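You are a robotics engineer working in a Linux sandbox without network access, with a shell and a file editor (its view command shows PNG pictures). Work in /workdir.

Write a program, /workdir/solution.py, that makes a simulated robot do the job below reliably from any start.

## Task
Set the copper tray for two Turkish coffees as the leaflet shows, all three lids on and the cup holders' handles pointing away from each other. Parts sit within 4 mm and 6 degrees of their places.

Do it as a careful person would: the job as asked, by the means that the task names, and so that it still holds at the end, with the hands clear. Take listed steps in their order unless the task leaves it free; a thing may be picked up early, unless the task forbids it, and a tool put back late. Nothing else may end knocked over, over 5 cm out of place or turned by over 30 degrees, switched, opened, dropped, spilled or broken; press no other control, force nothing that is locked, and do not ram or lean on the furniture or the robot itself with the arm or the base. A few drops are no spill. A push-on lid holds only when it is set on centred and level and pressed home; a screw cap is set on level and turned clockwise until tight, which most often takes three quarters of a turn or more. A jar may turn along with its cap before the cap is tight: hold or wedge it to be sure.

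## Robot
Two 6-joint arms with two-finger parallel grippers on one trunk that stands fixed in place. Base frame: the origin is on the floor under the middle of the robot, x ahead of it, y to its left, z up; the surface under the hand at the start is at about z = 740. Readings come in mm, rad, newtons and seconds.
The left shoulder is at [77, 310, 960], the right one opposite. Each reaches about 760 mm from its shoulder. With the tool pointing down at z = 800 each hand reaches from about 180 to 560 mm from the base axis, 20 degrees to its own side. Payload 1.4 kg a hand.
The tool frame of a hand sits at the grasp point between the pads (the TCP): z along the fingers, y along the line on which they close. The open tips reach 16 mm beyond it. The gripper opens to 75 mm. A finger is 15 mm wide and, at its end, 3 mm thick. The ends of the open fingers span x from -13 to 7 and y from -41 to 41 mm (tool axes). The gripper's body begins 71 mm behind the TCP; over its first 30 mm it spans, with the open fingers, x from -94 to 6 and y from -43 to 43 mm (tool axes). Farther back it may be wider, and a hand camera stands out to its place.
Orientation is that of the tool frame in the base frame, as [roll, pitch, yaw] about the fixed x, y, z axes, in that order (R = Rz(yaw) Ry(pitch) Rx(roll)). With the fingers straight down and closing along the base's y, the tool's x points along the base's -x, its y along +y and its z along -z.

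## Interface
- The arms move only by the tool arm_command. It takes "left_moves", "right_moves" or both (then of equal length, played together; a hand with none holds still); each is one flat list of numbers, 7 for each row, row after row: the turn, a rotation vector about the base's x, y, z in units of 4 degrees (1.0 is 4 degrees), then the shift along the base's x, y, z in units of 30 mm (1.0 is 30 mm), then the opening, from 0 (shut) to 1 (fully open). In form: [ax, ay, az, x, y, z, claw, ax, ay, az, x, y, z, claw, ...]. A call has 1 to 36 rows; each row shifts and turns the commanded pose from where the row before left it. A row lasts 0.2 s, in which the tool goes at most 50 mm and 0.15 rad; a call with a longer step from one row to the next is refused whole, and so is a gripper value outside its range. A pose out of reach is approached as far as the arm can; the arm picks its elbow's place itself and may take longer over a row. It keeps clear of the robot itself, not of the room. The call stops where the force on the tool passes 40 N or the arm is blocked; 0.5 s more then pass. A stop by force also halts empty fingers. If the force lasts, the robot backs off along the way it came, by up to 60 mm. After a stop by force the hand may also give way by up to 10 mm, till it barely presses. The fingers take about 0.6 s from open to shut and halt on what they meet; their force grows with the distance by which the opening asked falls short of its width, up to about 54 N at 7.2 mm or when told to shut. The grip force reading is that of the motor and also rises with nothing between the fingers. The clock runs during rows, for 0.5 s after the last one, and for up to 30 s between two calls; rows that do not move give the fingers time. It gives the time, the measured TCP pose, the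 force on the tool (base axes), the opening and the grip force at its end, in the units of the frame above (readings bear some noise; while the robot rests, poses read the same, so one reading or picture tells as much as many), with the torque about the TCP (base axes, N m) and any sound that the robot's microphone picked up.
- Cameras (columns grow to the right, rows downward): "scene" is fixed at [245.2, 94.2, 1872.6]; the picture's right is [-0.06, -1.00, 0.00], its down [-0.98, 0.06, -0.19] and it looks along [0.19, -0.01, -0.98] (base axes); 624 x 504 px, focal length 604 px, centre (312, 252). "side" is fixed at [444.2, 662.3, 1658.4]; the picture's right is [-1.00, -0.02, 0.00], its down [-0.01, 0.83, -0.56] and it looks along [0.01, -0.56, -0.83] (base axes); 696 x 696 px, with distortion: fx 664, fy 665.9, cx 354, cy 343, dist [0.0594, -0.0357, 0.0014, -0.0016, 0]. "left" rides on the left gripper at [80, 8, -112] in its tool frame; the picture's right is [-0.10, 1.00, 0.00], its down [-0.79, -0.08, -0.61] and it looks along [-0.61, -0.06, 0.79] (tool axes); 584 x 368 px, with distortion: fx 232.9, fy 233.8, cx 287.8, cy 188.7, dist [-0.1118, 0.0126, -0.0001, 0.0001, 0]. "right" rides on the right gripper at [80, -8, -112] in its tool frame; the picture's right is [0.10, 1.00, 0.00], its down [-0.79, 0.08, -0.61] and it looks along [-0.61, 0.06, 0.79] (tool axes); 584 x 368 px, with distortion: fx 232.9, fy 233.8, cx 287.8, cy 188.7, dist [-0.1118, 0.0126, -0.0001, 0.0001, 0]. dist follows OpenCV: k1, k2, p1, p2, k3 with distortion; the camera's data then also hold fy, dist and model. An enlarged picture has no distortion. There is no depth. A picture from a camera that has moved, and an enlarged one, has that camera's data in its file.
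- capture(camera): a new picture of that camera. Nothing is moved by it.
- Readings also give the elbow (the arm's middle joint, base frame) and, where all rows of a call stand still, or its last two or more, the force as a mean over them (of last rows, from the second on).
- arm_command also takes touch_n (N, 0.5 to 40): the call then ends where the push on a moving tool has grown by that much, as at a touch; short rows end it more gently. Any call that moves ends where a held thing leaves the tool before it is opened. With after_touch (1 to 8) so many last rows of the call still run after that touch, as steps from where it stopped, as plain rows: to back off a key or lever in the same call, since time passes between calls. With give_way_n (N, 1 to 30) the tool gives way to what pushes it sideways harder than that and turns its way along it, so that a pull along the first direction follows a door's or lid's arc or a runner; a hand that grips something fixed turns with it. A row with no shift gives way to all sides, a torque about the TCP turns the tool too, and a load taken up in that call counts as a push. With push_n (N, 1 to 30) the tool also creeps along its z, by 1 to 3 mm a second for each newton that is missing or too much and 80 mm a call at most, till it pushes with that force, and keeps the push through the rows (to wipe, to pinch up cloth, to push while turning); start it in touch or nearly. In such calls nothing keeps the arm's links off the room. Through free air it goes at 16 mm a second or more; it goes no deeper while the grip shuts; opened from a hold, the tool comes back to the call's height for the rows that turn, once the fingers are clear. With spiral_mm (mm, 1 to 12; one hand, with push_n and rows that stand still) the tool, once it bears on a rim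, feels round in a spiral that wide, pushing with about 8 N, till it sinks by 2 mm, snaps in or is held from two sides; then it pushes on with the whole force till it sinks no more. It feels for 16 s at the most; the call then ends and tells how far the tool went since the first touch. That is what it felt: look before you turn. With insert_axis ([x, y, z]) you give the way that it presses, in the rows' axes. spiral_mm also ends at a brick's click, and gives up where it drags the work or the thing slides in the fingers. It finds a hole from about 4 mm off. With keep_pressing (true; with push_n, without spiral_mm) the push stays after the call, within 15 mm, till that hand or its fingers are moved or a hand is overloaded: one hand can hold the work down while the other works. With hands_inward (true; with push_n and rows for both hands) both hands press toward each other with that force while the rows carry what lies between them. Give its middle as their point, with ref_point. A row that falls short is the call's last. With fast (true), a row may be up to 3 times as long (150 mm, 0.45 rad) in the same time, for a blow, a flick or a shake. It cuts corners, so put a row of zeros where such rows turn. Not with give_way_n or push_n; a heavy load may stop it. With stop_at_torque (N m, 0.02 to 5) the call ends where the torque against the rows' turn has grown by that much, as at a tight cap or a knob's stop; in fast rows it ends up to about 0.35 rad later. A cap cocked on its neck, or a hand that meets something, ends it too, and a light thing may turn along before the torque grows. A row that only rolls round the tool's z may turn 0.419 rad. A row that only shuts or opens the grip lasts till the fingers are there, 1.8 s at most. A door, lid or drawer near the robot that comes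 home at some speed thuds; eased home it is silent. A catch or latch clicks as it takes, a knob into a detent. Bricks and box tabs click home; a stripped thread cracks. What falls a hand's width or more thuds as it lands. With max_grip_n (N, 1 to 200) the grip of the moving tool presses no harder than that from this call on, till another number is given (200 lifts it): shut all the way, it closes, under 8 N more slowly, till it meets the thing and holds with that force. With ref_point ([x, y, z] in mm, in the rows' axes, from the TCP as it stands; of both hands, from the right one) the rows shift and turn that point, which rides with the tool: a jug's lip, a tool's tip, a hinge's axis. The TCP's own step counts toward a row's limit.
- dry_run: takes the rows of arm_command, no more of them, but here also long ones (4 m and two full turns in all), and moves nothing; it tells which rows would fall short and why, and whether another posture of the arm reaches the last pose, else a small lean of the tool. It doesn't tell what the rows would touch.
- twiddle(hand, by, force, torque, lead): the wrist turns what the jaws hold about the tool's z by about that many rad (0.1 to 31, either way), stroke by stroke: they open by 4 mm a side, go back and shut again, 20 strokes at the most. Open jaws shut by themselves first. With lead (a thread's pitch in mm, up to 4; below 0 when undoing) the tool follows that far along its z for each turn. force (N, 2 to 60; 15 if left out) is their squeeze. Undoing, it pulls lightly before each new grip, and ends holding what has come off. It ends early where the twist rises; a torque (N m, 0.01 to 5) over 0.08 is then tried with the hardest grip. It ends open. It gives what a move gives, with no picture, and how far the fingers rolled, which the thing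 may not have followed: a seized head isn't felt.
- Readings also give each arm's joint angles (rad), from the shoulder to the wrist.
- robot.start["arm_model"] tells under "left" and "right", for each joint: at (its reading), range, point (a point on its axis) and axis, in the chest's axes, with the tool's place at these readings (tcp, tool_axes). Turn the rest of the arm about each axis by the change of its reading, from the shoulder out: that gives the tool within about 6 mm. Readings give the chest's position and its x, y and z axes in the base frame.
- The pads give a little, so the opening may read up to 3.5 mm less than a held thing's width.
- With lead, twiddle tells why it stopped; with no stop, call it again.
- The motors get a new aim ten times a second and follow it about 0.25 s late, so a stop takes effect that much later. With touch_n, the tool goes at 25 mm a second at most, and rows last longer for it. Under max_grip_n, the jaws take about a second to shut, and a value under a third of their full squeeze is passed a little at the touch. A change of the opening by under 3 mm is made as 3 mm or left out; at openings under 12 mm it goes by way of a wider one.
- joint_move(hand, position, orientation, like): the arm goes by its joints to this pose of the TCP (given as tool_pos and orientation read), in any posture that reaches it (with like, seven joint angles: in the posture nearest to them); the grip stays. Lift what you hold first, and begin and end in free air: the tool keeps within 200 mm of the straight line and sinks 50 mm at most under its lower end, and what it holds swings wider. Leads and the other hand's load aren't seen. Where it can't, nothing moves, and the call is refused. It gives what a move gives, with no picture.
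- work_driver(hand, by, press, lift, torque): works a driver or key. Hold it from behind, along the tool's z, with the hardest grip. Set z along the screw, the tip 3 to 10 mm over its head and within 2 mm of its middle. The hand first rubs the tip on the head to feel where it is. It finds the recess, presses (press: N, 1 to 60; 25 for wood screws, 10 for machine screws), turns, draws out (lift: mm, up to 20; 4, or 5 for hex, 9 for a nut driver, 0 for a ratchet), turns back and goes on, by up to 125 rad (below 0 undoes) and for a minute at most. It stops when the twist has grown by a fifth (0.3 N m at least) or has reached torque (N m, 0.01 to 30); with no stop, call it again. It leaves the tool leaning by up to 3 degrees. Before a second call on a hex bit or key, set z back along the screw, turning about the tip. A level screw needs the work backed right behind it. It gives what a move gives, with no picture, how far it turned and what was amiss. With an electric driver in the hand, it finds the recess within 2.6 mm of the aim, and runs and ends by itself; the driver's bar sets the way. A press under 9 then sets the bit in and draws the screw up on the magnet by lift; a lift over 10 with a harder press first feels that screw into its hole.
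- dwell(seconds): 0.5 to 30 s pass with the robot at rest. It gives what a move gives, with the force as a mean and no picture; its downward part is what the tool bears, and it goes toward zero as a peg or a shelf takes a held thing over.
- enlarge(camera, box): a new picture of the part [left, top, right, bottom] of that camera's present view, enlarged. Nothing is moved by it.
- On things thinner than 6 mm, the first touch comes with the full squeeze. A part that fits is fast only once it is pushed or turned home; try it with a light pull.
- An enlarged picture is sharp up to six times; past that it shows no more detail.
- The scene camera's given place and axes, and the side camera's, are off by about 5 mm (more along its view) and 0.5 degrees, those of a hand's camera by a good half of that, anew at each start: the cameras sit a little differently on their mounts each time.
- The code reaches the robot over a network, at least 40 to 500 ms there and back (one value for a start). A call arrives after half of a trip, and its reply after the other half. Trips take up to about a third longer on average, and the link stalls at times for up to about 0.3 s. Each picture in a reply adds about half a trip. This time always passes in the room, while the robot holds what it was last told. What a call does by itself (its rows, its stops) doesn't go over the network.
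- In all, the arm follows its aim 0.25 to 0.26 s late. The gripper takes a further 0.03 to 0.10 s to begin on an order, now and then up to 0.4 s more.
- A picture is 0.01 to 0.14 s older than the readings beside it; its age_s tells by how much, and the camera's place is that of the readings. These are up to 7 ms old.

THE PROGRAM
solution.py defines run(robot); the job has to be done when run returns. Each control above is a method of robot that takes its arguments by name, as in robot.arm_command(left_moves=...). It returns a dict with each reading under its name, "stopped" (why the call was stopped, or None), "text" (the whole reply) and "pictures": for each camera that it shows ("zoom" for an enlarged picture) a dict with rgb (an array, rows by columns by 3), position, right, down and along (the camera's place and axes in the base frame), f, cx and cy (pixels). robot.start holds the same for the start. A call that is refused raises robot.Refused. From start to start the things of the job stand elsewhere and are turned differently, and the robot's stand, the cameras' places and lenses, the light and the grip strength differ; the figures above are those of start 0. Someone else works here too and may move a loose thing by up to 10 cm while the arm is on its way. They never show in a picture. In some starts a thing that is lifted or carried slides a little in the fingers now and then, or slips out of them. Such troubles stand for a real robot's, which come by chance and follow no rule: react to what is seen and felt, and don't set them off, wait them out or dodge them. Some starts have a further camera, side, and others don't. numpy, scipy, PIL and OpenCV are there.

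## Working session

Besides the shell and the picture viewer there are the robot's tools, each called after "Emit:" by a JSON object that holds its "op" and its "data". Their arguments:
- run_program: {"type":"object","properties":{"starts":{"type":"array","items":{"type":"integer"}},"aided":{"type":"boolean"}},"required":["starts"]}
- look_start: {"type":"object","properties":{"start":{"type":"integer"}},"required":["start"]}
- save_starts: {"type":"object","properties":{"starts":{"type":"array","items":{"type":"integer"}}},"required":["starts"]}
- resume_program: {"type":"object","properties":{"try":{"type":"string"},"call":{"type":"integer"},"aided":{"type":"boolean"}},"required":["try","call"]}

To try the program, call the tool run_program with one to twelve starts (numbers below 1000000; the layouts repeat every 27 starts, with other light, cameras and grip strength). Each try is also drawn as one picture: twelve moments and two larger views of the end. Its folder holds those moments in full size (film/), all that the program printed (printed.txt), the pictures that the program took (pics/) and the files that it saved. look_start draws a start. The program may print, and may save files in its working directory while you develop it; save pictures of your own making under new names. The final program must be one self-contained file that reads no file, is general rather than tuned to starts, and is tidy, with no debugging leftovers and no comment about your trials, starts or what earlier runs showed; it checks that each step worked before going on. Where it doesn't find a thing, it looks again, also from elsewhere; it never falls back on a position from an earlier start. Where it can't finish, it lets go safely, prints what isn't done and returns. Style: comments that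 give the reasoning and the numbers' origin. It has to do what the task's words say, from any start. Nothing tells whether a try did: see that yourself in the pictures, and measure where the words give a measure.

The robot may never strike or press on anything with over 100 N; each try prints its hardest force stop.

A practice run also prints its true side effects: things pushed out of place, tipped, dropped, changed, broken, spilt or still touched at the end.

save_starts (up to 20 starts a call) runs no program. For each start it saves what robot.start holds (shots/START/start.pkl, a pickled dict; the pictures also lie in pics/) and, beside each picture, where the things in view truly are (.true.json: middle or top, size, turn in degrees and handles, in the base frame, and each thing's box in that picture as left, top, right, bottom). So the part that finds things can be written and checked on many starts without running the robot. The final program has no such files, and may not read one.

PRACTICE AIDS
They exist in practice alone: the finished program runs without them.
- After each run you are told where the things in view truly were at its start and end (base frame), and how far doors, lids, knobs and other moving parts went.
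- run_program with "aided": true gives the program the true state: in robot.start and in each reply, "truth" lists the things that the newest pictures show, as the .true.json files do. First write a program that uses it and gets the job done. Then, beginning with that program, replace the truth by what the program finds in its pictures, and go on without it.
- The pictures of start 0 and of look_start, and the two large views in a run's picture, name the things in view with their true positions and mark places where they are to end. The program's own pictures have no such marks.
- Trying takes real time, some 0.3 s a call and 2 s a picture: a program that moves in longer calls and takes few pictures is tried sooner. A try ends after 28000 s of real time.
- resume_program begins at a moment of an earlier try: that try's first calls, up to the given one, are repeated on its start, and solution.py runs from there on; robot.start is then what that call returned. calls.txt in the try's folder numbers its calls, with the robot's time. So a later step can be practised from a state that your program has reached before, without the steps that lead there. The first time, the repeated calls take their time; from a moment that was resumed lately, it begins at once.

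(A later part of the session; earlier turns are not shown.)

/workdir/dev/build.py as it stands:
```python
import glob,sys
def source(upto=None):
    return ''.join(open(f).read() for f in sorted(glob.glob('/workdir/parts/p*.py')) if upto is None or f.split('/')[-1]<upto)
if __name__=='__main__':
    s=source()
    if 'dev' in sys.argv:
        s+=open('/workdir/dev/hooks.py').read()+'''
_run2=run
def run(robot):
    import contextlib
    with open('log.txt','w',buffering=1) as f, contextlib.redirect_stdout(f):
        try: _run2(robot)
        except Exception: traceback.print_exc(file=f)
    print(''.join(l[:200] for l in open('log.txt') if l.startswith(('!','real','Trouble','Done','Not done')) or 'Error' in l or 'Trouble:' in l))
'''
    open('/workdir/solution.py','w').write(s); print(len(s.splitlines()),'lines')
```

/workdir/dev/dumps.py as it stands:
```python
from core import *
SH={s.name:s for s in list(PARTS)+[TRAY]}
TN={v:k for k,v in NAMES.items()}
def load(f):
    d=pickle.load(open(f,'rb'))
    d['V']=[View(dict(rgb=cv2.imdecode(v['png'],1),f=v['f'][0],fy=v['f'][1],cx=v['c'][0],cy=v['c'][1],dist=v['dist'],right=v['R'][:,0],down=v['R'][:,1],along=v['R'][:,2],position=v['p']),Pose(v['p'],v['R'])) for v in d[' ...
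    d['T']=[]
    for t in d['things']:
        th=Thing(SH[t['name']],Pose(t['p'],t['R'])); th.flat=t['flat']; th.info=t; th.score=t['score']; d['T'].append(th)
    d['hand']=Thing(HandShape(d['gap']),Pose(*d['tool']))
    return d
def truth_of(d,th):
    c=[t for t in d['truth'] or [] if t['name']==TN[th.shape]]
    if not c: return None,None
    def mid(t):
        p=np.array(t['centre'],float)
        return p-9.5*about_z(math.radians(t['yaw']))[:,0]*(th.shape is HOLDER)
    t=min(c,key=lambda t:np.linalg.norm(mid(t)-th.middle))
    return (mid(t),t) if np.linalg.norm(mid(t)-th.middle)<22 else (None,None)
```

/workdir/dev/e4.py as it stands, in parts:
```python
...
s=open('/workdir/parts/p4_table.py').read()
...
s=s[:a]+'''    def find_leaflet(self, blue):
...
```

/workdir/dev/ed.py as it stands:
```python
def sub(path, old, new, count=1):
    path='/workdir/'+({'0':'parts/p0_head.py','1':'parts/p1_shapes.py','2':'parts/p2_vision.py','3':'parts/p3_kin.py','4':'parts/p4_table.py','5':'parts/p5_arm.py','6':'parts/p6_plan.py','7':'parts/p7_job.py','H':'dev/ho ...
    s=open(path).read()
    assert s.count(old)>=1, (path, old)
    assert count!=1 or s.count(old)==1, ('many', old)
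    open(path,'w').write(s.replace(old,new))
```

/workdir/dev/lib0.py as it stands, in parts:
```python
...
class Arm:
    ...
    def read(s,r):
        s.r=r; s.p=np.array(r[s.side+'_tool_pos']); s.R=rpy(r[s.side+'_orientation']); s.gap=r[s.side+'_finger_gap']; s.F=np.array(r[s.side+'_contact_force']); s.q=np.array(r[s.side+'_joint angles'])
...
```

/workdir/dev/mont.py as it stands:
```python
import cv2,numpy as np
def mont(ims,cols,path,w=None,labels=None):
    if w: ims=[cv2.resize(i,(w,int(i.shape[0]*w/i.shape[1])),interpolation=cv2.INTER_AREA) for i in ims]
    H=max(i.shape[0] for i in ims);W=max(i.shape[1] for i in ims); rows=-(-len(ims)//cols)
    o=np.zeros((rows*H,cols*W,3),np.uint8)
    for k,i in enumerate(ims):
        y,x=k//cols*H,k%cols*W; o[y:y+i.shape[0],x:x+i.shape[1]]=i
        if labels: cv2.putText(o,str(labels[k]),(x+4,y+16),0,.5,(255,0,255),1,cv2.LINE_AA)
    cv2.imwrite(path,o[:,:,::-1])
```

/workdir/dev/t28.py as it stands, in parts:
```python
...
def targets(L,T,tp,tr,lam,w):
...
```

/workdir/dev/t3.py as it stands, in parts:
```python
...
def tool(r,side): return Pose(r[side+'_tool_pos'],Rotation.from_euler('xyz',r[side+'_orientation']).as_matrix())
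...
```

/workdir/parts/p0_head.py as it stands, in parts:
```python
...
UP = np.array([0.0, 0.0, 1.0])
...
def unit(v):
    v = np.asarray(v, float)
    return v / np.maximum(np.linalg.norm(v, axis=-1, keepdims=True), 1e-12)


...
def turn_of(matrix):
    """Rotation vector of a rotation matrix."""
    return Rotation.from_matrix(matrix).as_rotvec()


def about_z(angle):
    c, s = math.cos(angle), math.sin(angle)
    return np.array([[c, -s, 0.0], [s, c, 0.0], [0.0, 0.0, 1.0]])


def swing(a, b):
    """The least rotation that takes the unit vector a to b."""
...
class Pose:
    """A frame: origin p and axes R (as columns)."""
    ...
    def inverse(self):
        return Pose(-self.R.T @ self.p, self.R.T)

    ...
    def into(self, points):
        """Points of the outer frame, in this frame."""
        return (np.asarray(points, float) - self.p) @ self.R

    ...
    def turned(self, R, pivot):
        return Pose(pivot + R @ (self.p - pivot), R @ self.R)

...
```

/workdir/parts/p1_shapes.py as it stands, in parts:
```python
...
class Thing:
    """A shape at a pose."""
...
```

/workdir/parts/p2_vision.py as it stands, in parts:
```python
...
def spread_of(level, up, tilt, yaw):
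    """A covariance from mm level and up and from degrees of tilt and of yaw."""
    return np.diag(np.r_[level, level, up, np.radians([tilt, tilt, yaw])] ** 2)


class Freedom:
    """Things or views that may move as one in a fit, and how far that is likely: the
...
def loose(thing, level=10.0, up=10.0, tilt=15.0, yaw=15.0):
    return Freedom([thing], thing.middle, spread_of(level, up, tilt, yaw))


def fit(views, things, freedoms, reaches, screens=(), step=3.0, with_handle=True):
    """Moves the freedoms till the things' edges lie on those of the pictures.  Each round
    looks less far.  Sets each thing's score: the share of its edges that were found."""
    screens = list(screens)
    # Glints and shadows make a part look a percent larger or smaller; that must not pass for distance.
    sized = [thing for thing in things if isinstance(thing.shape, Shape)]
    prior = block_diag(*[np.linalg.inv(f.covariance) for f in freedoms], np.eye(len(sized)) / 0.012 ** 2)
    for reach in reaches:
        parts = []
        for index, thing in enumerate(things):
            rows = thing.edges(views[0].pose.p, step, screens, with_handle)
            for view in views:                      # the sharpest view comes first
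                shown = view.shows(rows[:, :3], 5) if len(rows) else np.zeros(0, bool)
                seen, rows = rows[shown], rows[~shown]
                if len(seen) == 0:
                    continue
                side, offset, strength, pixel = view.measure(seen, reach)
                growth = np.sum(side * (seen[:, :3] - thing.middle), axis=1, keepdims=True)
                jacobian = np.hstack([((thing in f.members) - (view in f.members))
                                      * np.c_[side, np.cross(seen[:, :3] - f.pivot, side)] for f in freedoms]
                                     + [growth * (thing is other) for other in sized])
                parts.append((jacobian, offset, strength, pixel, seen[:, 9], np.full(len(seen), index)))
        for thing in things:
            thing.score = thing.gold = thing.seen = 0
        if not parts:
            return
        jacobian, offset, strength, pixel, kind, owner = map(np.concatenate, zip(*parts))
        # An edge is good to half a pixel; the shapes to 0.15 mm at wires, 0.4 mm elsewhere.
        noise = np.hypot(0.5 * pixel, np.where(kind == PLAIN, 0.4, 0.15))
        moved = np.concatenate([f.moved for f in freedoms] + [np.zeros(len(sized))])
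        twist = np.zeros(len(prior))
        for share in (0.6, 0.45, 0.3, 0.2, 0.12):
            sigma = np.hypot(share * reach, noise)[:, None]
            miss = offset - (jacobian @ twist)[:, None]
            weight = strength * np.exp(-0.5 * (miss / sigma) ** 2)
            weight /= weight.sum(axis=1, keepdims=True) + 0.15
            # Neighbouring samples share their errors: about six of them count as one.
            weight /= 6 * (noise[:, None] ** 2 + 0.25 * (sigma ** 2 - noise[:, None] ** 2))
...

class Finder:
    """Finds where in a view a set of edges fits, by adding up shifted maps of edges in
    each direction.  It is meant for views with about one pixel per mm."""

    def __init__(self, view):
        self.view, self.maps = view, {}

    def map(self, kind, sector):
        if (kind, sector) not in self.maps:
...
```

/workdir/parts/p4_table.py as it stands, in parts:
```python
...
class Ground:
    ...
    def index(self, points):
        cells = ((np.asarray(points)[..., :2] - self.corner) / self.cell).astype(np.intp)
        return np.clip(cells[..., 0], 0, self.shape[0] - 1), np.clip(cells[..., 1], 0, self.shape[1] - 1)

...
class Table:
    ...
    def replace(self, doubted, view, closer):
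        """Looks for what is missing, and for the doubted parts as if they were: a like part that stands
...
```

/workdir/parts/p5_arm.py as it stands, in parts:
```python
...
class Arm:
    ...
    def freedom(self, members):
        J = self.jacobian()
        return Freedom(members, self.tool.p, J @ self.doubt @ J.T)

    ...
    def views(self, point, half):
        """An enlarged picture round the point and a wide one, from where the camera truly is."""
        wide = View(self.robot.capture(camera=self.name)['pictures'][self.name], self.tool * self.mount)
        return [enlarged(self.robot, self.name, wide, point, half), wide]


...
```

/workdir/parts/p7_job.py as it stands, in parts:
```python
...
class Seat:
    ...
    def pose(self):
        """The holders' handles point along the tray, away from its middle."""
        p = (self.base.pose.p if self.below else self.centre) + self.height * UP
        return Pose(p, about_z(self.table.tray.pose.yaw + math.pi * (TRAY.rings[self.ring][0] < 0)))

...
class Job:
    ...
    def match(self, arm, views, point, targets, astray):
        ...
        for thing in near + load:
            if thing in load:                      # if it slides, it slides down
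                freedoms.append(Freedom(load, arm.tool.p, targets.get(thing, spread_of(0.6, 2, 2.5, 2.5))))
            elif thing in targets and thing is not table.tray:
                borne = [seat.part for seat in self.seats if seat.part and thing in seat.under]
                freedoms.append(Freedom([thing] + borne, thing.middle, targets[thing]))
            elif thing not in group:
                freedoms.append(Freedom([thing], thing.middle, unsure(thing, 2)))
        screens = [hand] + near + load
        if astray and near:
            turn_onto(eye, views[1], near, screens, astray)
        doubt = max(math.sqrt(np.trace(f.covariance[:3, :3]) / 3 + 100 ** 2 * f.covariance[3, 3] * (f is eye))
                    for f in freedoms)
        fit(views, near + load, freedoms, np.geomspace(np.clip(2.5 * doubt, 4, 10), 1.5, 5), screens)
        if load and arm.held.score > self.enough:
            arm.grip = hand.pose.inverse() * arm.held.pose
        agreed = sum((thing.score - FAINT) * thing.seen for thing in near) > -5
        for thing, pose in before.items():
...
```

View /workdir/pics/a.png

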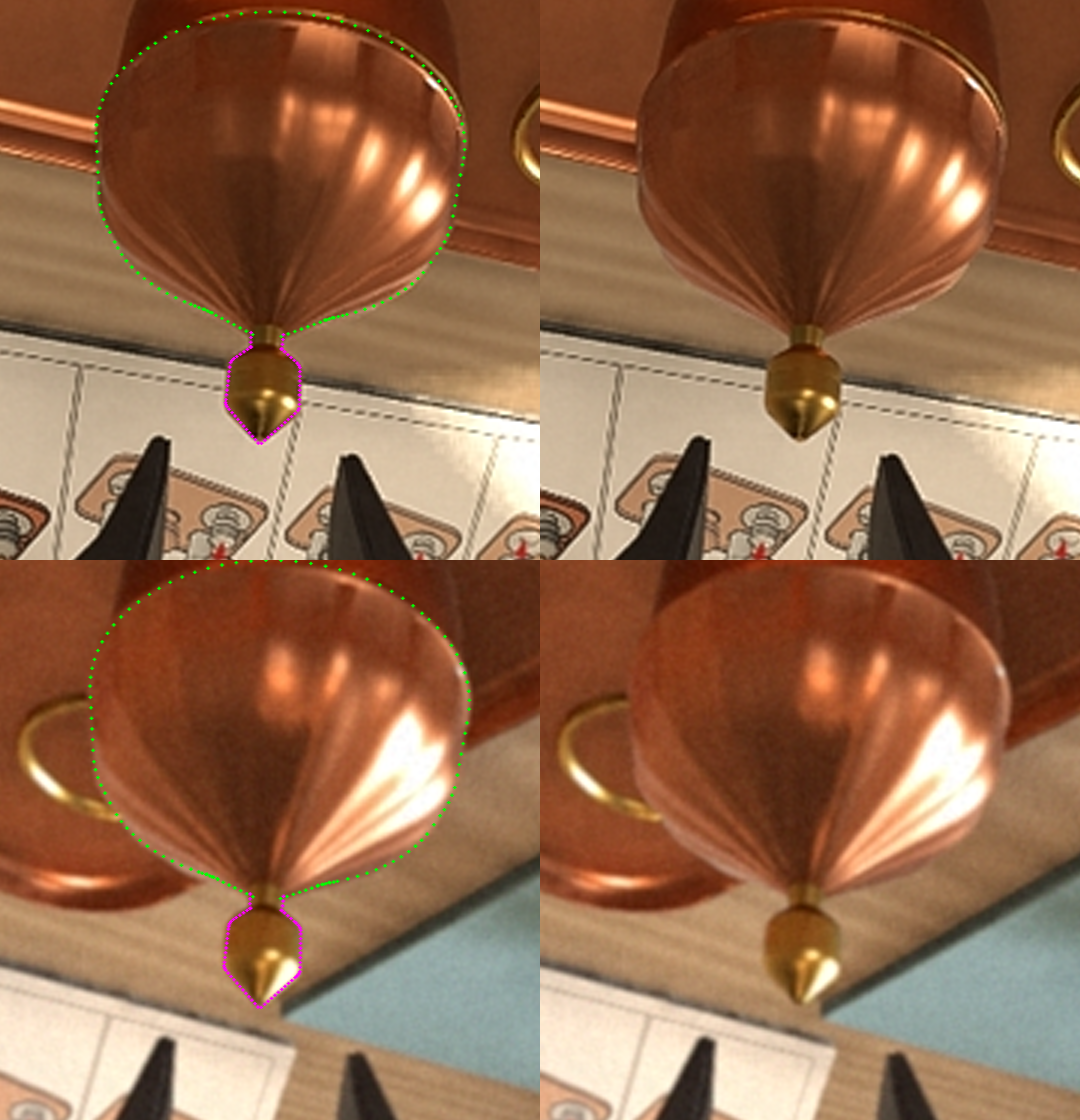

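```bash
cd /workdir/dev && cat core.py | head -30; cat > t73.py <<'E'
from dumps import *
import sys,glob
# collect views of lids with true tilt <= 1
S=[]
for f in sorted(glob.glob('/workdir/runs/04[5-8]_*/dump/*.pkl')):
    if '046_start98' in f: continue
    d=pickle.load(open(f,'rb'))
    for k,t in enumerate(d['things']):
        if 'lid' in t['name'] and (t['held'] or t['target']):
            th=Thing(SH[t['name']],Pose(t['p'],t['R'])); p,tr=truth_of(d,th)
            if tr and tr['tilt']<=1 and th.tilt<9 and t['score']>.6:
                e=math.degrees(math.asin(-unit(th.middle-d['views'][0]['p'])[2]))
                S.append((f,k,t['name'],t['held'],e,tr['tilt']))
pickle.dump(S,open('lids.pkl','wb'))
for n in ('bowl lid','cup lid'):
    print(n,np.histogram([s[4] for s in S if s[2]==n],[0,25,30,35,40,45,55,90])[0])
E
python t73.py
```

```text
import sys,pickle,glob,time; sys.path.insert(0,'/workdir/dev')
import build as _b
for _f in sorted(glob.glob('/workdir/parts/p*.py')): exec(compile(open(_f).read(),_f,'exec'),globals())
from mont import mont
np.set_printoptions(precision=2,suppress=True,linewidth=170)
NAMES={'metal saucer':SAUCER,'cup holder':HOLDER,'porcelain cup':CUP,'small cup lid':CUP_LID,'small water glass':GLASS,'footed sweet bowl':BOWL,'large sweet lid':BOWL_LID,'copper coffee tray':TRAY}
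def from_truth(t):
    sh=NAMES[t['name']]; R=about_z(np.radians(t['yaw'])); c=np.array(t['centre'])
    if sh is TRAY: return Thing(sh,Pose([c[0],c[1],740],R))
    if sh is HOLDER: c=c-R[:,0]*9.5
    return Thing(sh,Pose(c-[0,0,sh.height/2] if t['tilt'] else [c[0],c[1],t['foot_top_z'][0]],R))
def draw(view,things,screens=(),k=1,step=2.0,im=None):
    im=cv2.resize(view.rgb,None,fx=k,fy=k,interpolation=cv2.INTER_CUBIC) if im is None else im
    for t in things:
        rows=t.edges(view.pose.p,step,screens)
        if not len(rows): continue
        uv,n,sc,_=view.across(rows); uv=uv+n*(rows[:,10]*sc*(rows[:,9]==PLAIN))[:,None]
        for (u,v),kind,ok in zip(uv*k,rows[:,9],view.shows(rows[:,:3])):
            if ok: cv2.circle(im,(int((u-.5)*16),int((v-.5)*16)),14,[(0,255,0),(0,0,255),(255,0,255)][int(kind)],-1,cv2.LINE_AA,4)
    return im
bowl lid [ 47  16 109  51  32   8  12]
cup lid [ 25  18  47  45  41  21 303]
```

```bash
cd /workdir/dev && cat > t74.py <<'E'
from dumps import *
import sys,glob,random
S=pickle.load(open('lids.pkl','rb')); random.seed(1); random.shuffle(S)
src=open('/workdir/parts/p2_vision.py').read(); src=src[src.index('def fit('):src.index('class Finder')]
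def variant(stretch):
    s=src
    if stretch:
        s=s.replace("np.eye(len(sized)) / 0.012 ** 2)",f"np.diag(np.tile([0.012 ** -2, {stretch} ** -2], len(sized))))")
        s=s.replace("growth = np.sum(side * (seen[:, :3] - thing.middle), axis=1, keepdims=True)","arms = seen[:, :3] - thing.middle; growth = np.c_[np.sum(side * arms, axis=1), (side @ thing.pose.axis) * (arms @ thing.pose.axis)]")
        s=s.replace("np.zeros(len(sized))","np.zeros(2 * len(sized))")
    g=dict(globals()); exec(s,g); return g['fit']
V={'base':variant(0),'st.02':variant(.02),'st.05':variant(.05)}
for name in ('bowl lid','cup lid'):
  for lo,hi in ((0,27),(27,33),(33,38),(38,48)):
    R={k:[] for k in V}
    for f,k,_,held,e,tt in [s for s in S if s[2]==name and lo<=s[4]<hi][:18]:
        d=load(f); lid=d['T'][k]; scr=[d['hand']]+d['T']
        start=lid.pose.turned(swing(lid.pose.axis,UP),lid.middle); ax=unit(np.cross(lid.middle-d['V'][0].pose.p,UP))
        for key,ft in V.items():
            lid.pose=start
            for _ in range(4): ft(d['V'],[lid],[loose(lid,2,2,3,3)],[4,2.5,1.5],scr)
            R[key].append(math.degrees(turn_of(swing(UP,lid.pose.axis))@ax))
    print(name,lo,hi,len(R['base']),' | '.join(f'{k} mean {np.mean(v):+.1f} rms {np.sqrt(np.mean(np.square(v))):.1f} max {np.abs(v).max():.1f}' for k,v in R.items()),flush=True)
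E
time python t74.py
```

```text
bowl lid 0 27 18 base mean -0.7 rms 2.6 max 5.4 | st.02 mean -0.6 rms 2.5 max 5.5 | st.05 mean -0.7 rms 2.5 max 5.5
bowl lid 27 33 18 base mean -0.7 rms 1.5 max 5.1 | st.02 mean -0.8 rms 1.6 max 5.2 | st.05 mean -0.9 rms 1.7 max 5.0
bowl lid 33 38 18 base mean -0.2 rms 1.3 max 3.1 | st.02 mean -0.5 rms 1.4 max 3.1 | st.05 mean -0.7 rms 1.5 max 3.0
bowl lid 38 48 18 base mean -0.3 rms 1.1 max 3.5 | st.02 mean -0.4 rms 1.1 max 3.5 | st.05 mean -0.5 rms 1.2 max 3.6
cup lid 0 27 18 base mean +0.4 rms 1.3 max 3.1 | st.02 mean +0.4 rms 1.3 max 2.8 | st.05 mean +0.3 rms 1.4 max 2.8
cup lid 27 33 18 base mean +0.1 rms 0.8 max 1.3 | st.02 mean -0.2 rms 0.8 max 1.6 | st.05 mean -0.6 rms 0.9 max 2.1
cup lid 33 38 18 base mean -0.1 rms 0.4 max 0.9 | st.02 mean -0.3 rms 0.5 max 1.0 | st.05 mean -0.4 rms 0.7 max 1.2
cup lid 38 48 18 base mean -0.5 rms 0.8 max 2.0 | st.02 mean -0.5 rms 0.6 max 1.3 | st.05 mean -0.5 rms 0.7 max 1.4
real	0m33.154s
user	0m32.240s
sys	0m0.434s
```

```bash
cd /workdir && python - <<'E'
import sys; sys.path.insert(0,'dev')
from ed import sub
sub(7,"""        screens = [hand] + near + load
        if astray and near:""","""        for freedom in freedoms[2:]:
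            # From over 55 degrees off its axis, a lid's outline hardly changes as it nods; the fit must not drift.
            thing = freedom.members[0]
            across = np.cross(thing.pose.axis, unit(views[0].pose.p - thing.middle))
            if thing.shape.knob and not thing.lying and np.linalg.norm(across) > math.sin(math.radians(55)):
                damped = block_diag(np.eye(3), np.eye(3) - 0.85 * np.outer(unit(across), unit(across)))
                freedom.covariance = damped @ freedom.covariance @ damped
        screens = [hand] + near + load
        if astray and near:""")
E
awk '/^CHOOSE c301/,/^PUT c412/' runs/048_start111/log.txt | grep -E '^      =|trim|fingers|Trouble|UNSEAT|PUT' | cut -c1-175 | sed 's/ view.*//'
```

```text
   trim [-0.8  0.2 -1.9] -> [ 0.4  0.3 -1.1] 4
   fingers 0 gap 2.2
      = saucer est[ 0.5 -1.5 54.9] T15.7 true[ 1.  -1.9 56. ] T16 tray [520.  67.] -90.0
      = saucer est[-2.5 -4.2 20.7] T15.6 true[-3.  -3.9 21. ] T16 tray [520.  67.] -90.0
   trim [ 0.  -0.6 -6.4] -> [ 0.3  0.1 -5.2] 4
      = saucer est[-0.1 -1.6 20.8] T15.3 true[ 3.   3.1 18. ] T16 tray [520.  67.] -90.0
      = saucer est[ 0.3 -0.9 19.3] T12.3 true[ 3.   3.1 17. ] T13 tray [521.  66.] -90.0
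   trim [ 2.1 -1.9 -1.4] -> [ 1.7 -1.8 -1.1] 4
      = saucer est[ 0.1 -1.6 19.2] T11.7 true[ 3.   3.1 17. ] T12 tray [521.  66.] -90.0
      = saucer est[-1.6 -2.3 22.8] T18.6 true[ 1.4  1.5 19. ] T19 tray [521.  66.] -89.0
   trim [ 0.9 -1.7 -3.5] -> [-0.1 -0.3 -5.2] 4
      = saucer est[ 0.3 -0.8 22.9] T16.0 true[ 3.4  2.5 20. ] T16 tray [521.  66.] -89.0
      = saucer est[-0.1 -0.2 19.6] T12.5 true[ 2.4  3.5 17. ] T13 tray [521.  65.] -89.0
   trim [ 1.6 -2.3 -1.7] -> [ 1.7 -1.6 -1.6] 4
      = saucer est[ 0.2 -0.5 19.3] T12.0 true[ 2.4  2.5 17. ] T12 tray [522.  64.] -89.0
      = saucer est[-1.4 -1.9 24.2] T17.9 true[ 0.4  1.6 21. ] T18 tray [522.  64.] -89.0
   trim [ 0.5 -0.3 -4.7] -> [-0.3  0.  -4.4] 4
      = saucer est[-0.8 -0.  22.2] T16.1 true[ 1.4  3.5 19. ] T16 tray [522.  64.] -89.0
      = saucer est[-0.5  1.2 20.3] T12.0 true[ 1.4  4.5 18. ] T12 tray [523.  63.] -89.0
   trim [ 0.1 -2.6 -2.4] -> [ 0.8 -2.1 -1.9] 4
      = saucer est[-0.4  0.3 19.1] T12.3 true[ 1.4  3.5 17. ] T13 tray [523.  62.] -89.0
      = saucer est[-0.5 -1.4 25.5] T17.8 true[ 1.4  2.5 23. ] T18 tray [523.  62.] -89.0
   trim [-0.3 -0.3 -5.8] -> [ 0.3 -0.4 -5. ] 1
      = saucer est[ 0.5 -1.4 22.9] T16.0 true[ 2.4  2.5 20. ] T16 tray [523.  62.] -89.0
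   trim [ 0.9  1.2 -5.1] -> [ 0.4 -0.4 -6. ] 4
      = saucer est[-1.  -1.1 23.7] T16.1 true[ 0.4  2.6 21. ] T17 tray [523.  62.] -89.0
      = saucer est[-0.   0.6 19. ] T12.3 true[ 1.4  3.5 17. ] T13 tray [523.  62.] -89.0
   trim [ 0.8 -2.1 -1. ] -> [ 0.8 -1.6 -1.5] 4
      = saucer est[ 0.3  0.5 18.9] T12.1 true[ 2.4  3.5 17. ] T13 tray [523.  62.] -89.0
   fingers 18.0 gap 17.6
      = saucer est[ 1.3  0.  13. ] T0.4 true[ 1.4  1.5 12. ] T0 tray [523.  62.] -89.0
      = saucer est[ 2.3  1.4 11.6] T0.0 true[ 1.4  1.5 12. ] T0 tray [523.  62.] -89.0
PUT c412 saucer ok [ 1.4 -2.2 -0. ] tilt 0.0 score 0.66 yaw 0.0
```

```bash
cd /workdir && cat parts/p6_plan.py
```

```text
# ------------------------------------------------------------------ choosing grasps and ways

class Hold:
    """How a part is held: at a point of its frame, where it is so wide, and with that point so far
    along the tool's z.  The fingers open by room to each side.  Till it is down to entry mm over
    its seat, the part is still free to move sideways.  The pads give, so the shut fingers read
    the width with an error within the span."""

    def __init__(self, point, width, along, room, entry=7.0, span=(-4.5, 3.0)):
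        self.point, self.width, self.along = np.array(point, float), width, along
        self.entry, self.span = entry, span
        self.opening = min(OPEN, width + 2 * room)
        self.narrow = min(self.opening, max(18.0, width + 1.2 * room))       # where there is little room

    def fits(self, gap):
        """Whether fingers shut to this gap have the part between them, and nothing else."""
        return self.span[0] < gap - self.width < self.span[1]


HOLDS = {
    # Vessels are held by the rim.  A glass tapers.  Only 19 mm of a cup stand out of its holder, which is 3 mm wider.
    BOWL: Hold([0, 0, 43], 59.7, 2, 9), GLASS: Hold([0, 0, 70], 45.6, -4, 10, span=(-11.5, 3)),
    HOLDER: Hold([0, 0, 41], 54.0, 2, 9), CUP: Hold([0, 0, 44], 50.6, 3, 10, entry=19, span=(-4.5, 0)),
    # Lids are held by the knob.
    BOWL_LID: Hold([0, 0, 46], 11.4, 6, 12), CUP_LID: Hold([0, 0, 35], 11.4, 6, 12),
    # A saucer is wider than the hand opens, so its edge is pinched from above and below, 11 mm deep.
    SAUCER: Hold([0, 45.6, 14.5], 2.6, HandShape.tip - 11, 7.7, span=(-1.4, 3))}
WALL = math.radians(22)      # the slope of a saucer's wall
HOVER = 55.0                 # the first look at a part is from this far
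RELAY = 8.0                  # the cost of setting a part down on the way


class Stance:
    """How a grip stands to a resting part: turned about the part's axis.  The hand can't lie as
    flat as a saucer's wall, so there it is steeper by a slant, and the pinch tips the saucer by as
    much.  open places the grip while the fingers are open, shut places the part while it is held."""

    def __init__(self, azimuth, slant=0.0):
        self.slant = slant
        self.open = self.shut = Pose(R=about_z(azimuth))
        if slant:                      # the lower fingertip has to clear the ground, so it stays 3.5 mm off the rim
            hold, tip = HOLDS[SAUCER], turn([slant, 0, 0])
            aside = (hold.opening / 2 - 3.5) * np.array([0, -math.sin(WALL), math.cos(WALL)])
            self.open = self.open * Pose(aside).turned(tip, hold.point)
            self.shut = self.shut * Pose().turned(tip, np.array([0, -SAUCER.foot, 0]))


TURNS = [Stance(a) for a in np.radians(np.arange(0, 360, 5))]
SLANTS = [Stance(a, s) for a in np.radians(np.arange(0, 360, 10)) for s in np.radians([8, 15, 22, 29])]


def stances_of(shape):
    return SLANTS if shape is SAUCER else TURNS


def opening_for(shape, pose):
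    """Beside a lying part, a leaning hand's lower finger is soon down on the table."""
    return HOLDS[shape].opening if pose.axis[2] > 0.7 else HOLDS[shape].width + 8


def grips_of(shape, upright):
    """Poses of the tool in the part's frame, with the hand leaning by various angles.  The tips
    reach only 6 mm past the axis of a lying part."""
    hold = HOLDS[shape]
    along = hold.along if upright else HandShape.tip - 6
    if shape is SAUCER:                # either finger may be the upper one
        return [Pose(hold.point - R @ [0.5, 0, hold.along], R)
                for tilt in np.radians([-30, -15, 0, 15, 30]) for flip in (0, math.pi)
                for R in [turn([WALL - math.pi / 2, 0, 0]) @ lean(0, tilt) @ about_z(flip)]]
    grips = []
    for tilt in np.radians(np.arange(-60, 61, 7.5) if upright else np.arange(-160, 161, 10)):
        # From the side a glass is held lower; one that lies far off may be in reach only at its foot.
        lowers = [0] if shape is not GLASS else [18 * abs(math.sin(tilt))] if abs(tilt) < 1.6 else [18, 56]
        grips += [Pose(hold.point - lower * UP - lean(0, tilt) @ [-1, 0, along], lean(0, tilt)) for lower in lowers]
    return grips


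def away(shape, R):
    """The way in which the empty hand comes to a part and leaves it: half up and half along the
    fingers; from under a saucer's rim only along the fingers."""
    up = UP - R[..., 2:, 1] * R[..., 1]            # as far as that isn't toward a finger
    return unit(up * (shape is not SAUCER) - R[..., 2])


def grasp_costs(table, arm, part, pose, grips, opening, stances):
    """How awkward it is to hold the part at that pose, for each grip and each stance.  Infinite
    where the arm doesn't reach or the hand would touch something."""
    frames = [pose * stance.open for stance in stances]
    axes = np.array([frame.R for frame in frames])
    R = axes @ np.array([grip.R for grip in grips])[:, None]
    p = np.einsum('sij,gj->gsi', axes, np.array([grip.p for grip in grips])) + [frame.p for frame in frames]
    ways = np.stack([p + d * away(part.shape, R) for d in (0, 12, 30, HOVER)] + [p + d * UP for d in (15, 35)])
    slack = arm.joints(ways, np.broadcast_to(R, (len(ways), *R.shape)))[1].min(axis=0)
    balls = HandShape(opening).balls(arm.mount.p)
    gap = np.where((slack > 0.04) & (R[..., 2, 2] < -0.3), np.inf, -1.0)
    if part.shape is HOLDER:           # the pads shut at least 30 degrees away from the handle
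        gap[np.abs(R[..., 1] @ pose.R[:, 0]) > 0.88] = -1

    def narrow(way, rows, room):
        good = gap > 1
        if good.any():
            centres = way[good, None] + rows[:, :3] @ R[good].transpose(0, 2, 1)
            gap[good] = np.minimum(gap[good], room(centres, rows[:, 3]))
    # The hand's body keeps off the part itself.  At a saucer or a lying part the tips may all but touch the ground.
    narrow(p, balls[balls[:, 2] < -25], lambda c, r: 8 + (part.shape.distance(pose.into(c), False) - r).min(axis=1))
    for way in ways[:2] if part.shape is HOLDER else []:
        narrow(way, balls[balls[:, 2] > -35], lambda c, r: handle_distance(pose.into(c)).min(axis=1) - 3)
    tips = (balls[:, 2] > -5) & (part.shape is SAUCER or pose.axis[2] < 0.7)
    if tips.any():
        narrow(p, balls[tips], lambda c, r: (table.clearance(c, r, [part]) + 2) ** 3 / 2 + 1)
    for way in ways:
        narrow(way, balls[~tips], lambda c, r: table.clearance(c, r, [part]))
    tilt, slant = np.arccos(np.clip(-R[..., 2, 2], -1, 1)), np.array([stance.slant for stance in stances])
    cost = ((tilt / 0.75) ** 2 + (slant / 0.35) ** 2 + (np.maximum(0.3 - slack, 0) / 0.18) ** 2
            + (np.maximum(14 - gap, 0) / 7) ** 2 + (np.maximum(5 - gap, 0) / 2) ** 2)
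    for failed in arm.failures:        # another way is worth trying: one that is turned by 35 degrees or more
        cosine = (np.sum(R * failed.R, axis=(-2, -1)) - 1) / 2
        cost += 3 * np.clip((cosine - 0.82) / 0.1, 0, 1) * (np.linalg.norm(p - failed.p, axis=-1) < 1.5 * HOVER)
    return np.where(gap > 1, cost, np.inf)


def free_spots(table, part):
    """Level places near the robot with room for the part and the fingers, well apart."""
    x, y = np.mgrid[240:580:20, -380:381:20].reshape(2, -1)
    points = np.c_[x, y, np.full(len(x), TABLE)].astype(float)
    room = np.full(len(points), 110.0)
    for other in table.parts:
        if other is not part:
            room = np.minimum(room, np.linalg.norm((points - other.middle)[:, :2], axis=1) - other.shape.bound)
    spots = []
    for k in np.argsort(-room + 0.2 * np.abs(x - 340), kind='stable'):
        point, radius = points[k], part.shape.bound
        point[2], level = table.ground.support(point, radius)
        if (level and room[k] > radius + 20 and not table.on_tray(point, radius + 10) and len(spots) < 9
                and all(np.linalg.norm(point - spot) > 100 for spot in spots)):
            spots.append(point)
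    return spots


def relay_poses(table, part):
    """Ways to set the part down on the table: standing or, if it lies, on its side, turned any way."""
    poses, shape = [], part.shape
    side = part.pose.R if shape is HOLDER else turn([0, shape.rests[np.abs(shape.rests - math.pi / 2).argmin()], 0])
    for spot in free_spots(table, part):
        poses.append(Pose(spot))
        for stance in TURNS[::9] if part.lying and shape is not SAUCER else []:
            pose = Pose(R=stance.open.R @ side)
            poses.append(pose.shifted([*(spot - pose.out(shape.middle))[:2], spot[2] + shape.drop(pose.R)]))
    return poses


class Move:
    """One carrying of a part: the arm, its grip and stance, and a place on the table (None for the seat)."""

    def __init__(self, cost, part, arm, grip, stance, relay):
        self.cost, self.part, self.arm, self.grip, self.stance, self.relay = cost, part, arm, grip, stance, relay


def first_move(table, arms, part, goal, relays=True):
    """The first move of the least awkward way to bring a part to the goal, or just out of the way
    if there is none.  A part that lies, or that no one grasp takes to its seat, is set down on the
    table once or twice on the way."""
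    grips, stances, hold = grips_of(part.shape, not part.lying), stances_of(part.shape), HOLDS[part.shape]

    def costs(pose, opening):
        return np.array([grasp_costs(table, arm, part, pose, grips, opening, stances) for arm in arms])

    def kept(cost):
        """A round part may be let go in any stance; a holder keeps the one it is taken with."""
        return cost if part.shape is HOLDER else cost.min(axis=-1, keepdims=True)

    def move(total, relay):
        a, g, s = np.unravel_index(total.argmin(), total.shape)
        return Move(total.min(), part, arms[a], grips[g], stances[s], relay)
    take = costs(part.pose, opening_for(part.shape, part.pose))
    put = kept(costs(goal, hold.narrow) if goal else take + np.inf)
    best = move(take + put, None)
    if best.cost < RELAY + 2 or not relays or not np.isfinite(take).any():
        return best
    poses, stops = [], []
    for pose in relay_poses(table, part):
        cost = costs(pose, opening_for(part.shape, pose))
        for t in range(0, len(TURNS), 6) if part.shape is HOLDER and pose.axis[2] > 0.99 else [0]:
            poses.append(pose * TURNS[t].open)
            stops.append(kept(np.roll(cost, -t, axis=-1)))
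    if not stops:
        return best
    flat = np.array(stops).reshape(len(stops), -1)
    onward = RELAY + (flat + put.ravel()).min(axis=1) if goal else np.zeros(len(stops))
    onward = np.minimum(onward, [RELAY + ((flat + stop).min(axis=1) + onward).min() for stop in flat])
    return min([best] + [move(take + stop + rest, pose) for pose, stop, rest in zip(poses, stops, onward)],
               key=lambda m: m.cost)


def raised(arm, pose, height):
    """The pose lifted to that height, and drawn toward the shoulder where it would be out of reach."""
    if height <= pose.p[2]:
        return pose
    inward = unit((shoulder(arm.side) - pose.p) * [1, 1, 0])
    p = np.array([*pose.p[:2], height]) + np.arange(0, 160, 10)[:, None] * inward
    slack = arm.joints(p, np.broadcast_to(pose.R, (len(p), 3, 3)))[1]
    return Pose(p[np.argmax(np.minimum(slack, 0.04))], pose.R)


def way_to(table, arm, goal):
    """Rows of joint readings from the present pose up, across and down to the goal, as low as
    leaves 20 mm of room.  The joints turn evenly on the way across, so all of it is in reach."""
    balls = HandShape(max(arm.gap, arm.opening)).balls(arm.mount.p)
    if arm.held:
        load = arm.grip.out(arm.held.shape.hull_points())
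        balls = np.vstack([balls, np.c_[load, np.zeros(len(load))]])

    def room(poses):
        if table is None:
            return math.inf
        return table.clearance(np.array([pose.out(balls[:, :3]) for pose in poses]), balls[:, 3], [arm.held]).min()
    wanted, ways = min(20, room([arm.tool, goal]) - 2), []
    # The empty hand flies higher than any loose part stands, since one may have been moved.
    lowest = max(min(arm.tool.p[2], goal.p[2]), 0 if arm.held else TABLE + 120)
    for height in np.arange(min(lowest, 1020), 1030, 15):
        first, last = raised(arm, arm.tool, height), raised(arm, goal, height)
        across = []
        for share, q in zip(np.linspace(0, 1, 24), np.linspace(*arm.readings_for([first, last]), 24)):
            pose = arm.tool_at(q)
            if arm.held:               # the load doesn't swing out of its tilt
                axis = unit(((1 - share) * first.R + share * last.R) @ arm.grip.axis)
                level = pose.turned(swing(pose.R @ arm.grip.axis, axis), pose.p)
                pose = level if axis[2] > 0.9 and arm.joints(level.p, level.R)[1] > 0 else pose
            across.append(raised(arm, pose, height))
        legs = [[arm.tool, first], across, [last, goal]]
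        gap = min(room([pose for leg in legs for pose in eased(leg, 15)]) - wanted, room(across[5:-5]) - 20)
        ways.append((gap, legs))
        if gap >= 0:
            break
    legs = max(ways, key=lambda way: way[0])[1]
    return arm.readings_for([pose for leg in legs for pose in eased(leg, 28 if arm.held else 40)])
```

```bash
cd /workdir/dev && cat > t75.py <<'E'
from dumps import *
import sys,glob
def cov(tool,k,s):
    y=tool.R[:,1]; d=np.r_[unit(UP-y[2]*y),0,0,0]
    return spread_of(0.6,2,2.5,2.5) if k==0 else spread_of(0.6,0.6,2.5,2.5)+s*s*np.outer(d,d)
V=[(0,0),(1,1.2),(1,2),(1,3)]
ALL={v:[] for v in V}
for run in sorted(glob.glob('/workdir/runs/04[5-8]_*')):
    grips=None;E={v:[] for v in V}
    for f in sorted(glob.glob(run+'/dump/*.pkl'))+[None]:
        h=f and [k for k,t in enumerate(pickle.load(open(f,'rb'))['things']) if t['held'] and t['name']=='saucer']
        if not h:
            if E[V[0]]:
                m=[np.mean(E[v]) for v in V]
                if max(m)>1.6: print(run[-12:],len(E[V[0]]),np.round(m,1),flush=True)
                for v in V: ALL[v].append(np.mean(E[v]))
            grips=None;E={v:[] for v in V}; continue
        d=load(f); th=d['T'][h[0]]; tool=Pose(*d['tool']); tray=d['T'][0]
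        if grips is None: grips={v:tool.inverse()*th.pose for v in V}; continue
        p,tr=truth_of(d,th); tp,tt=truth_of(d,tray) if 0 else (None,[t for t in d['truth'] if t['name']=='copper coffee tray'][0])
        T=Pose([*tt['centre'][:2],740],about_z(math.radians(tt['yaw'])))
        for v in V:
            th.pose=tool*grips[v]
            fit(d['V'],[th],[Freedom([th],tool.p,cov(tool,*v))],np.geomspace(4,1.5,5),[d['hand']]+d['T'])
            grips[v]=tool.inverse()*th.pose
            if p is not None and np.linalg.norm(th.middle-tray.middle)<140: E[v].append(np.linalg.norm((tray.pose.into(th.middle)-T.into(p))[:2]))
for v in V: print(v,len(ALL[v]),'mean %.2f p90 %.2f max %.2f'%(np.mean(ALL[v]),np.percentile(ALL[v],90),max(ALL[v])))
E
time python t75.py
```

```text
045_start208 7 [2.2 2.4 2.8 3. ]
/045_start95 5 [2.  1.6 1.3 1. ]
/045_start96 4 [4.7 3.9 3.  2.5]
046_start100 11 [1.3 1.6 1.8 1.9]
046_start102 6 [0.9 1.2 1.6 1.9]
046_start207 5 [2.1 2.  2.  2. ]
046_start207 18 [3.6 2.9 2.6 2.5]
/046_start99 6 [1.6 1.5 1.5 1.4]
/046_start99 3 [1.1 1.4 1.7 2. ]
047_start104 6 [1.9 1.4 1.1 1.1]
047_start208 5 [1.6 1.7 1.8 2. ]
048_start107 6 [2.  1.8 1.6 1.6]
048_start108 5 [2.4 2.  1.6 1.4]
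048_start109 4 [1.7 1.7 1.5 1.5]
048_start109 6 [1.7 1.6 1.5 1.5]
048_start111 18 [3.9 2.4 1.6 1.3]
048_start111 6 [0.6 1.  1.5 1.7]
048_start113 6 [0.5 0.8 1.3 1.7]
048_start113 7 [1.6 1.3 1.1 1. ]
(0, 0) 50 mean 1.30 p90 2.10 max 4.73
(1, 1.2) 50 mean 1.21 p90 2.02 max 3.85
(1, 2) 50 mean 1.21 p90 1.77 max 3.04
(1, 3) 50 mean 1.24 p90 1.99 max 3.01
real	0m38.711s
user	0m31.815s
sys	0m2.389s
```

```bash
cd /workdir && python - <<'E'
import sys; sys.path.insert(0,'dev')
from ed import sub
sub(7,"""            if thing in load:                      # if it slides, it slides down
                freedoms.append(Freedom(load, arm.tool.p, targets.get(thing, spread_of(0.6, 2, 2.5, 2.5))))
""","""            if thing in load:                      # if it slides, it slides down along the pads, by some 2 mm
                slide = np.r_[2 * unit(UP - arm.tool.R[2, 1] * arm.tool.R[:, 1]), 0, 0, 0]
                spread = spread_of(0.6, 0.6, 2.5, 2.5) + np.outer(slide, slide)
                freedoms.append(Freedom(load, arm.tool.p, targets.get(thing, spread)))
""")
E
python dev/build.py dev && python -c "import solution"; rm -rf runs/04[0-4]_*/pics runs/0[0-3]*/pics; du -sh runs
```

```text
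2284 lines
9.6G	runs
```

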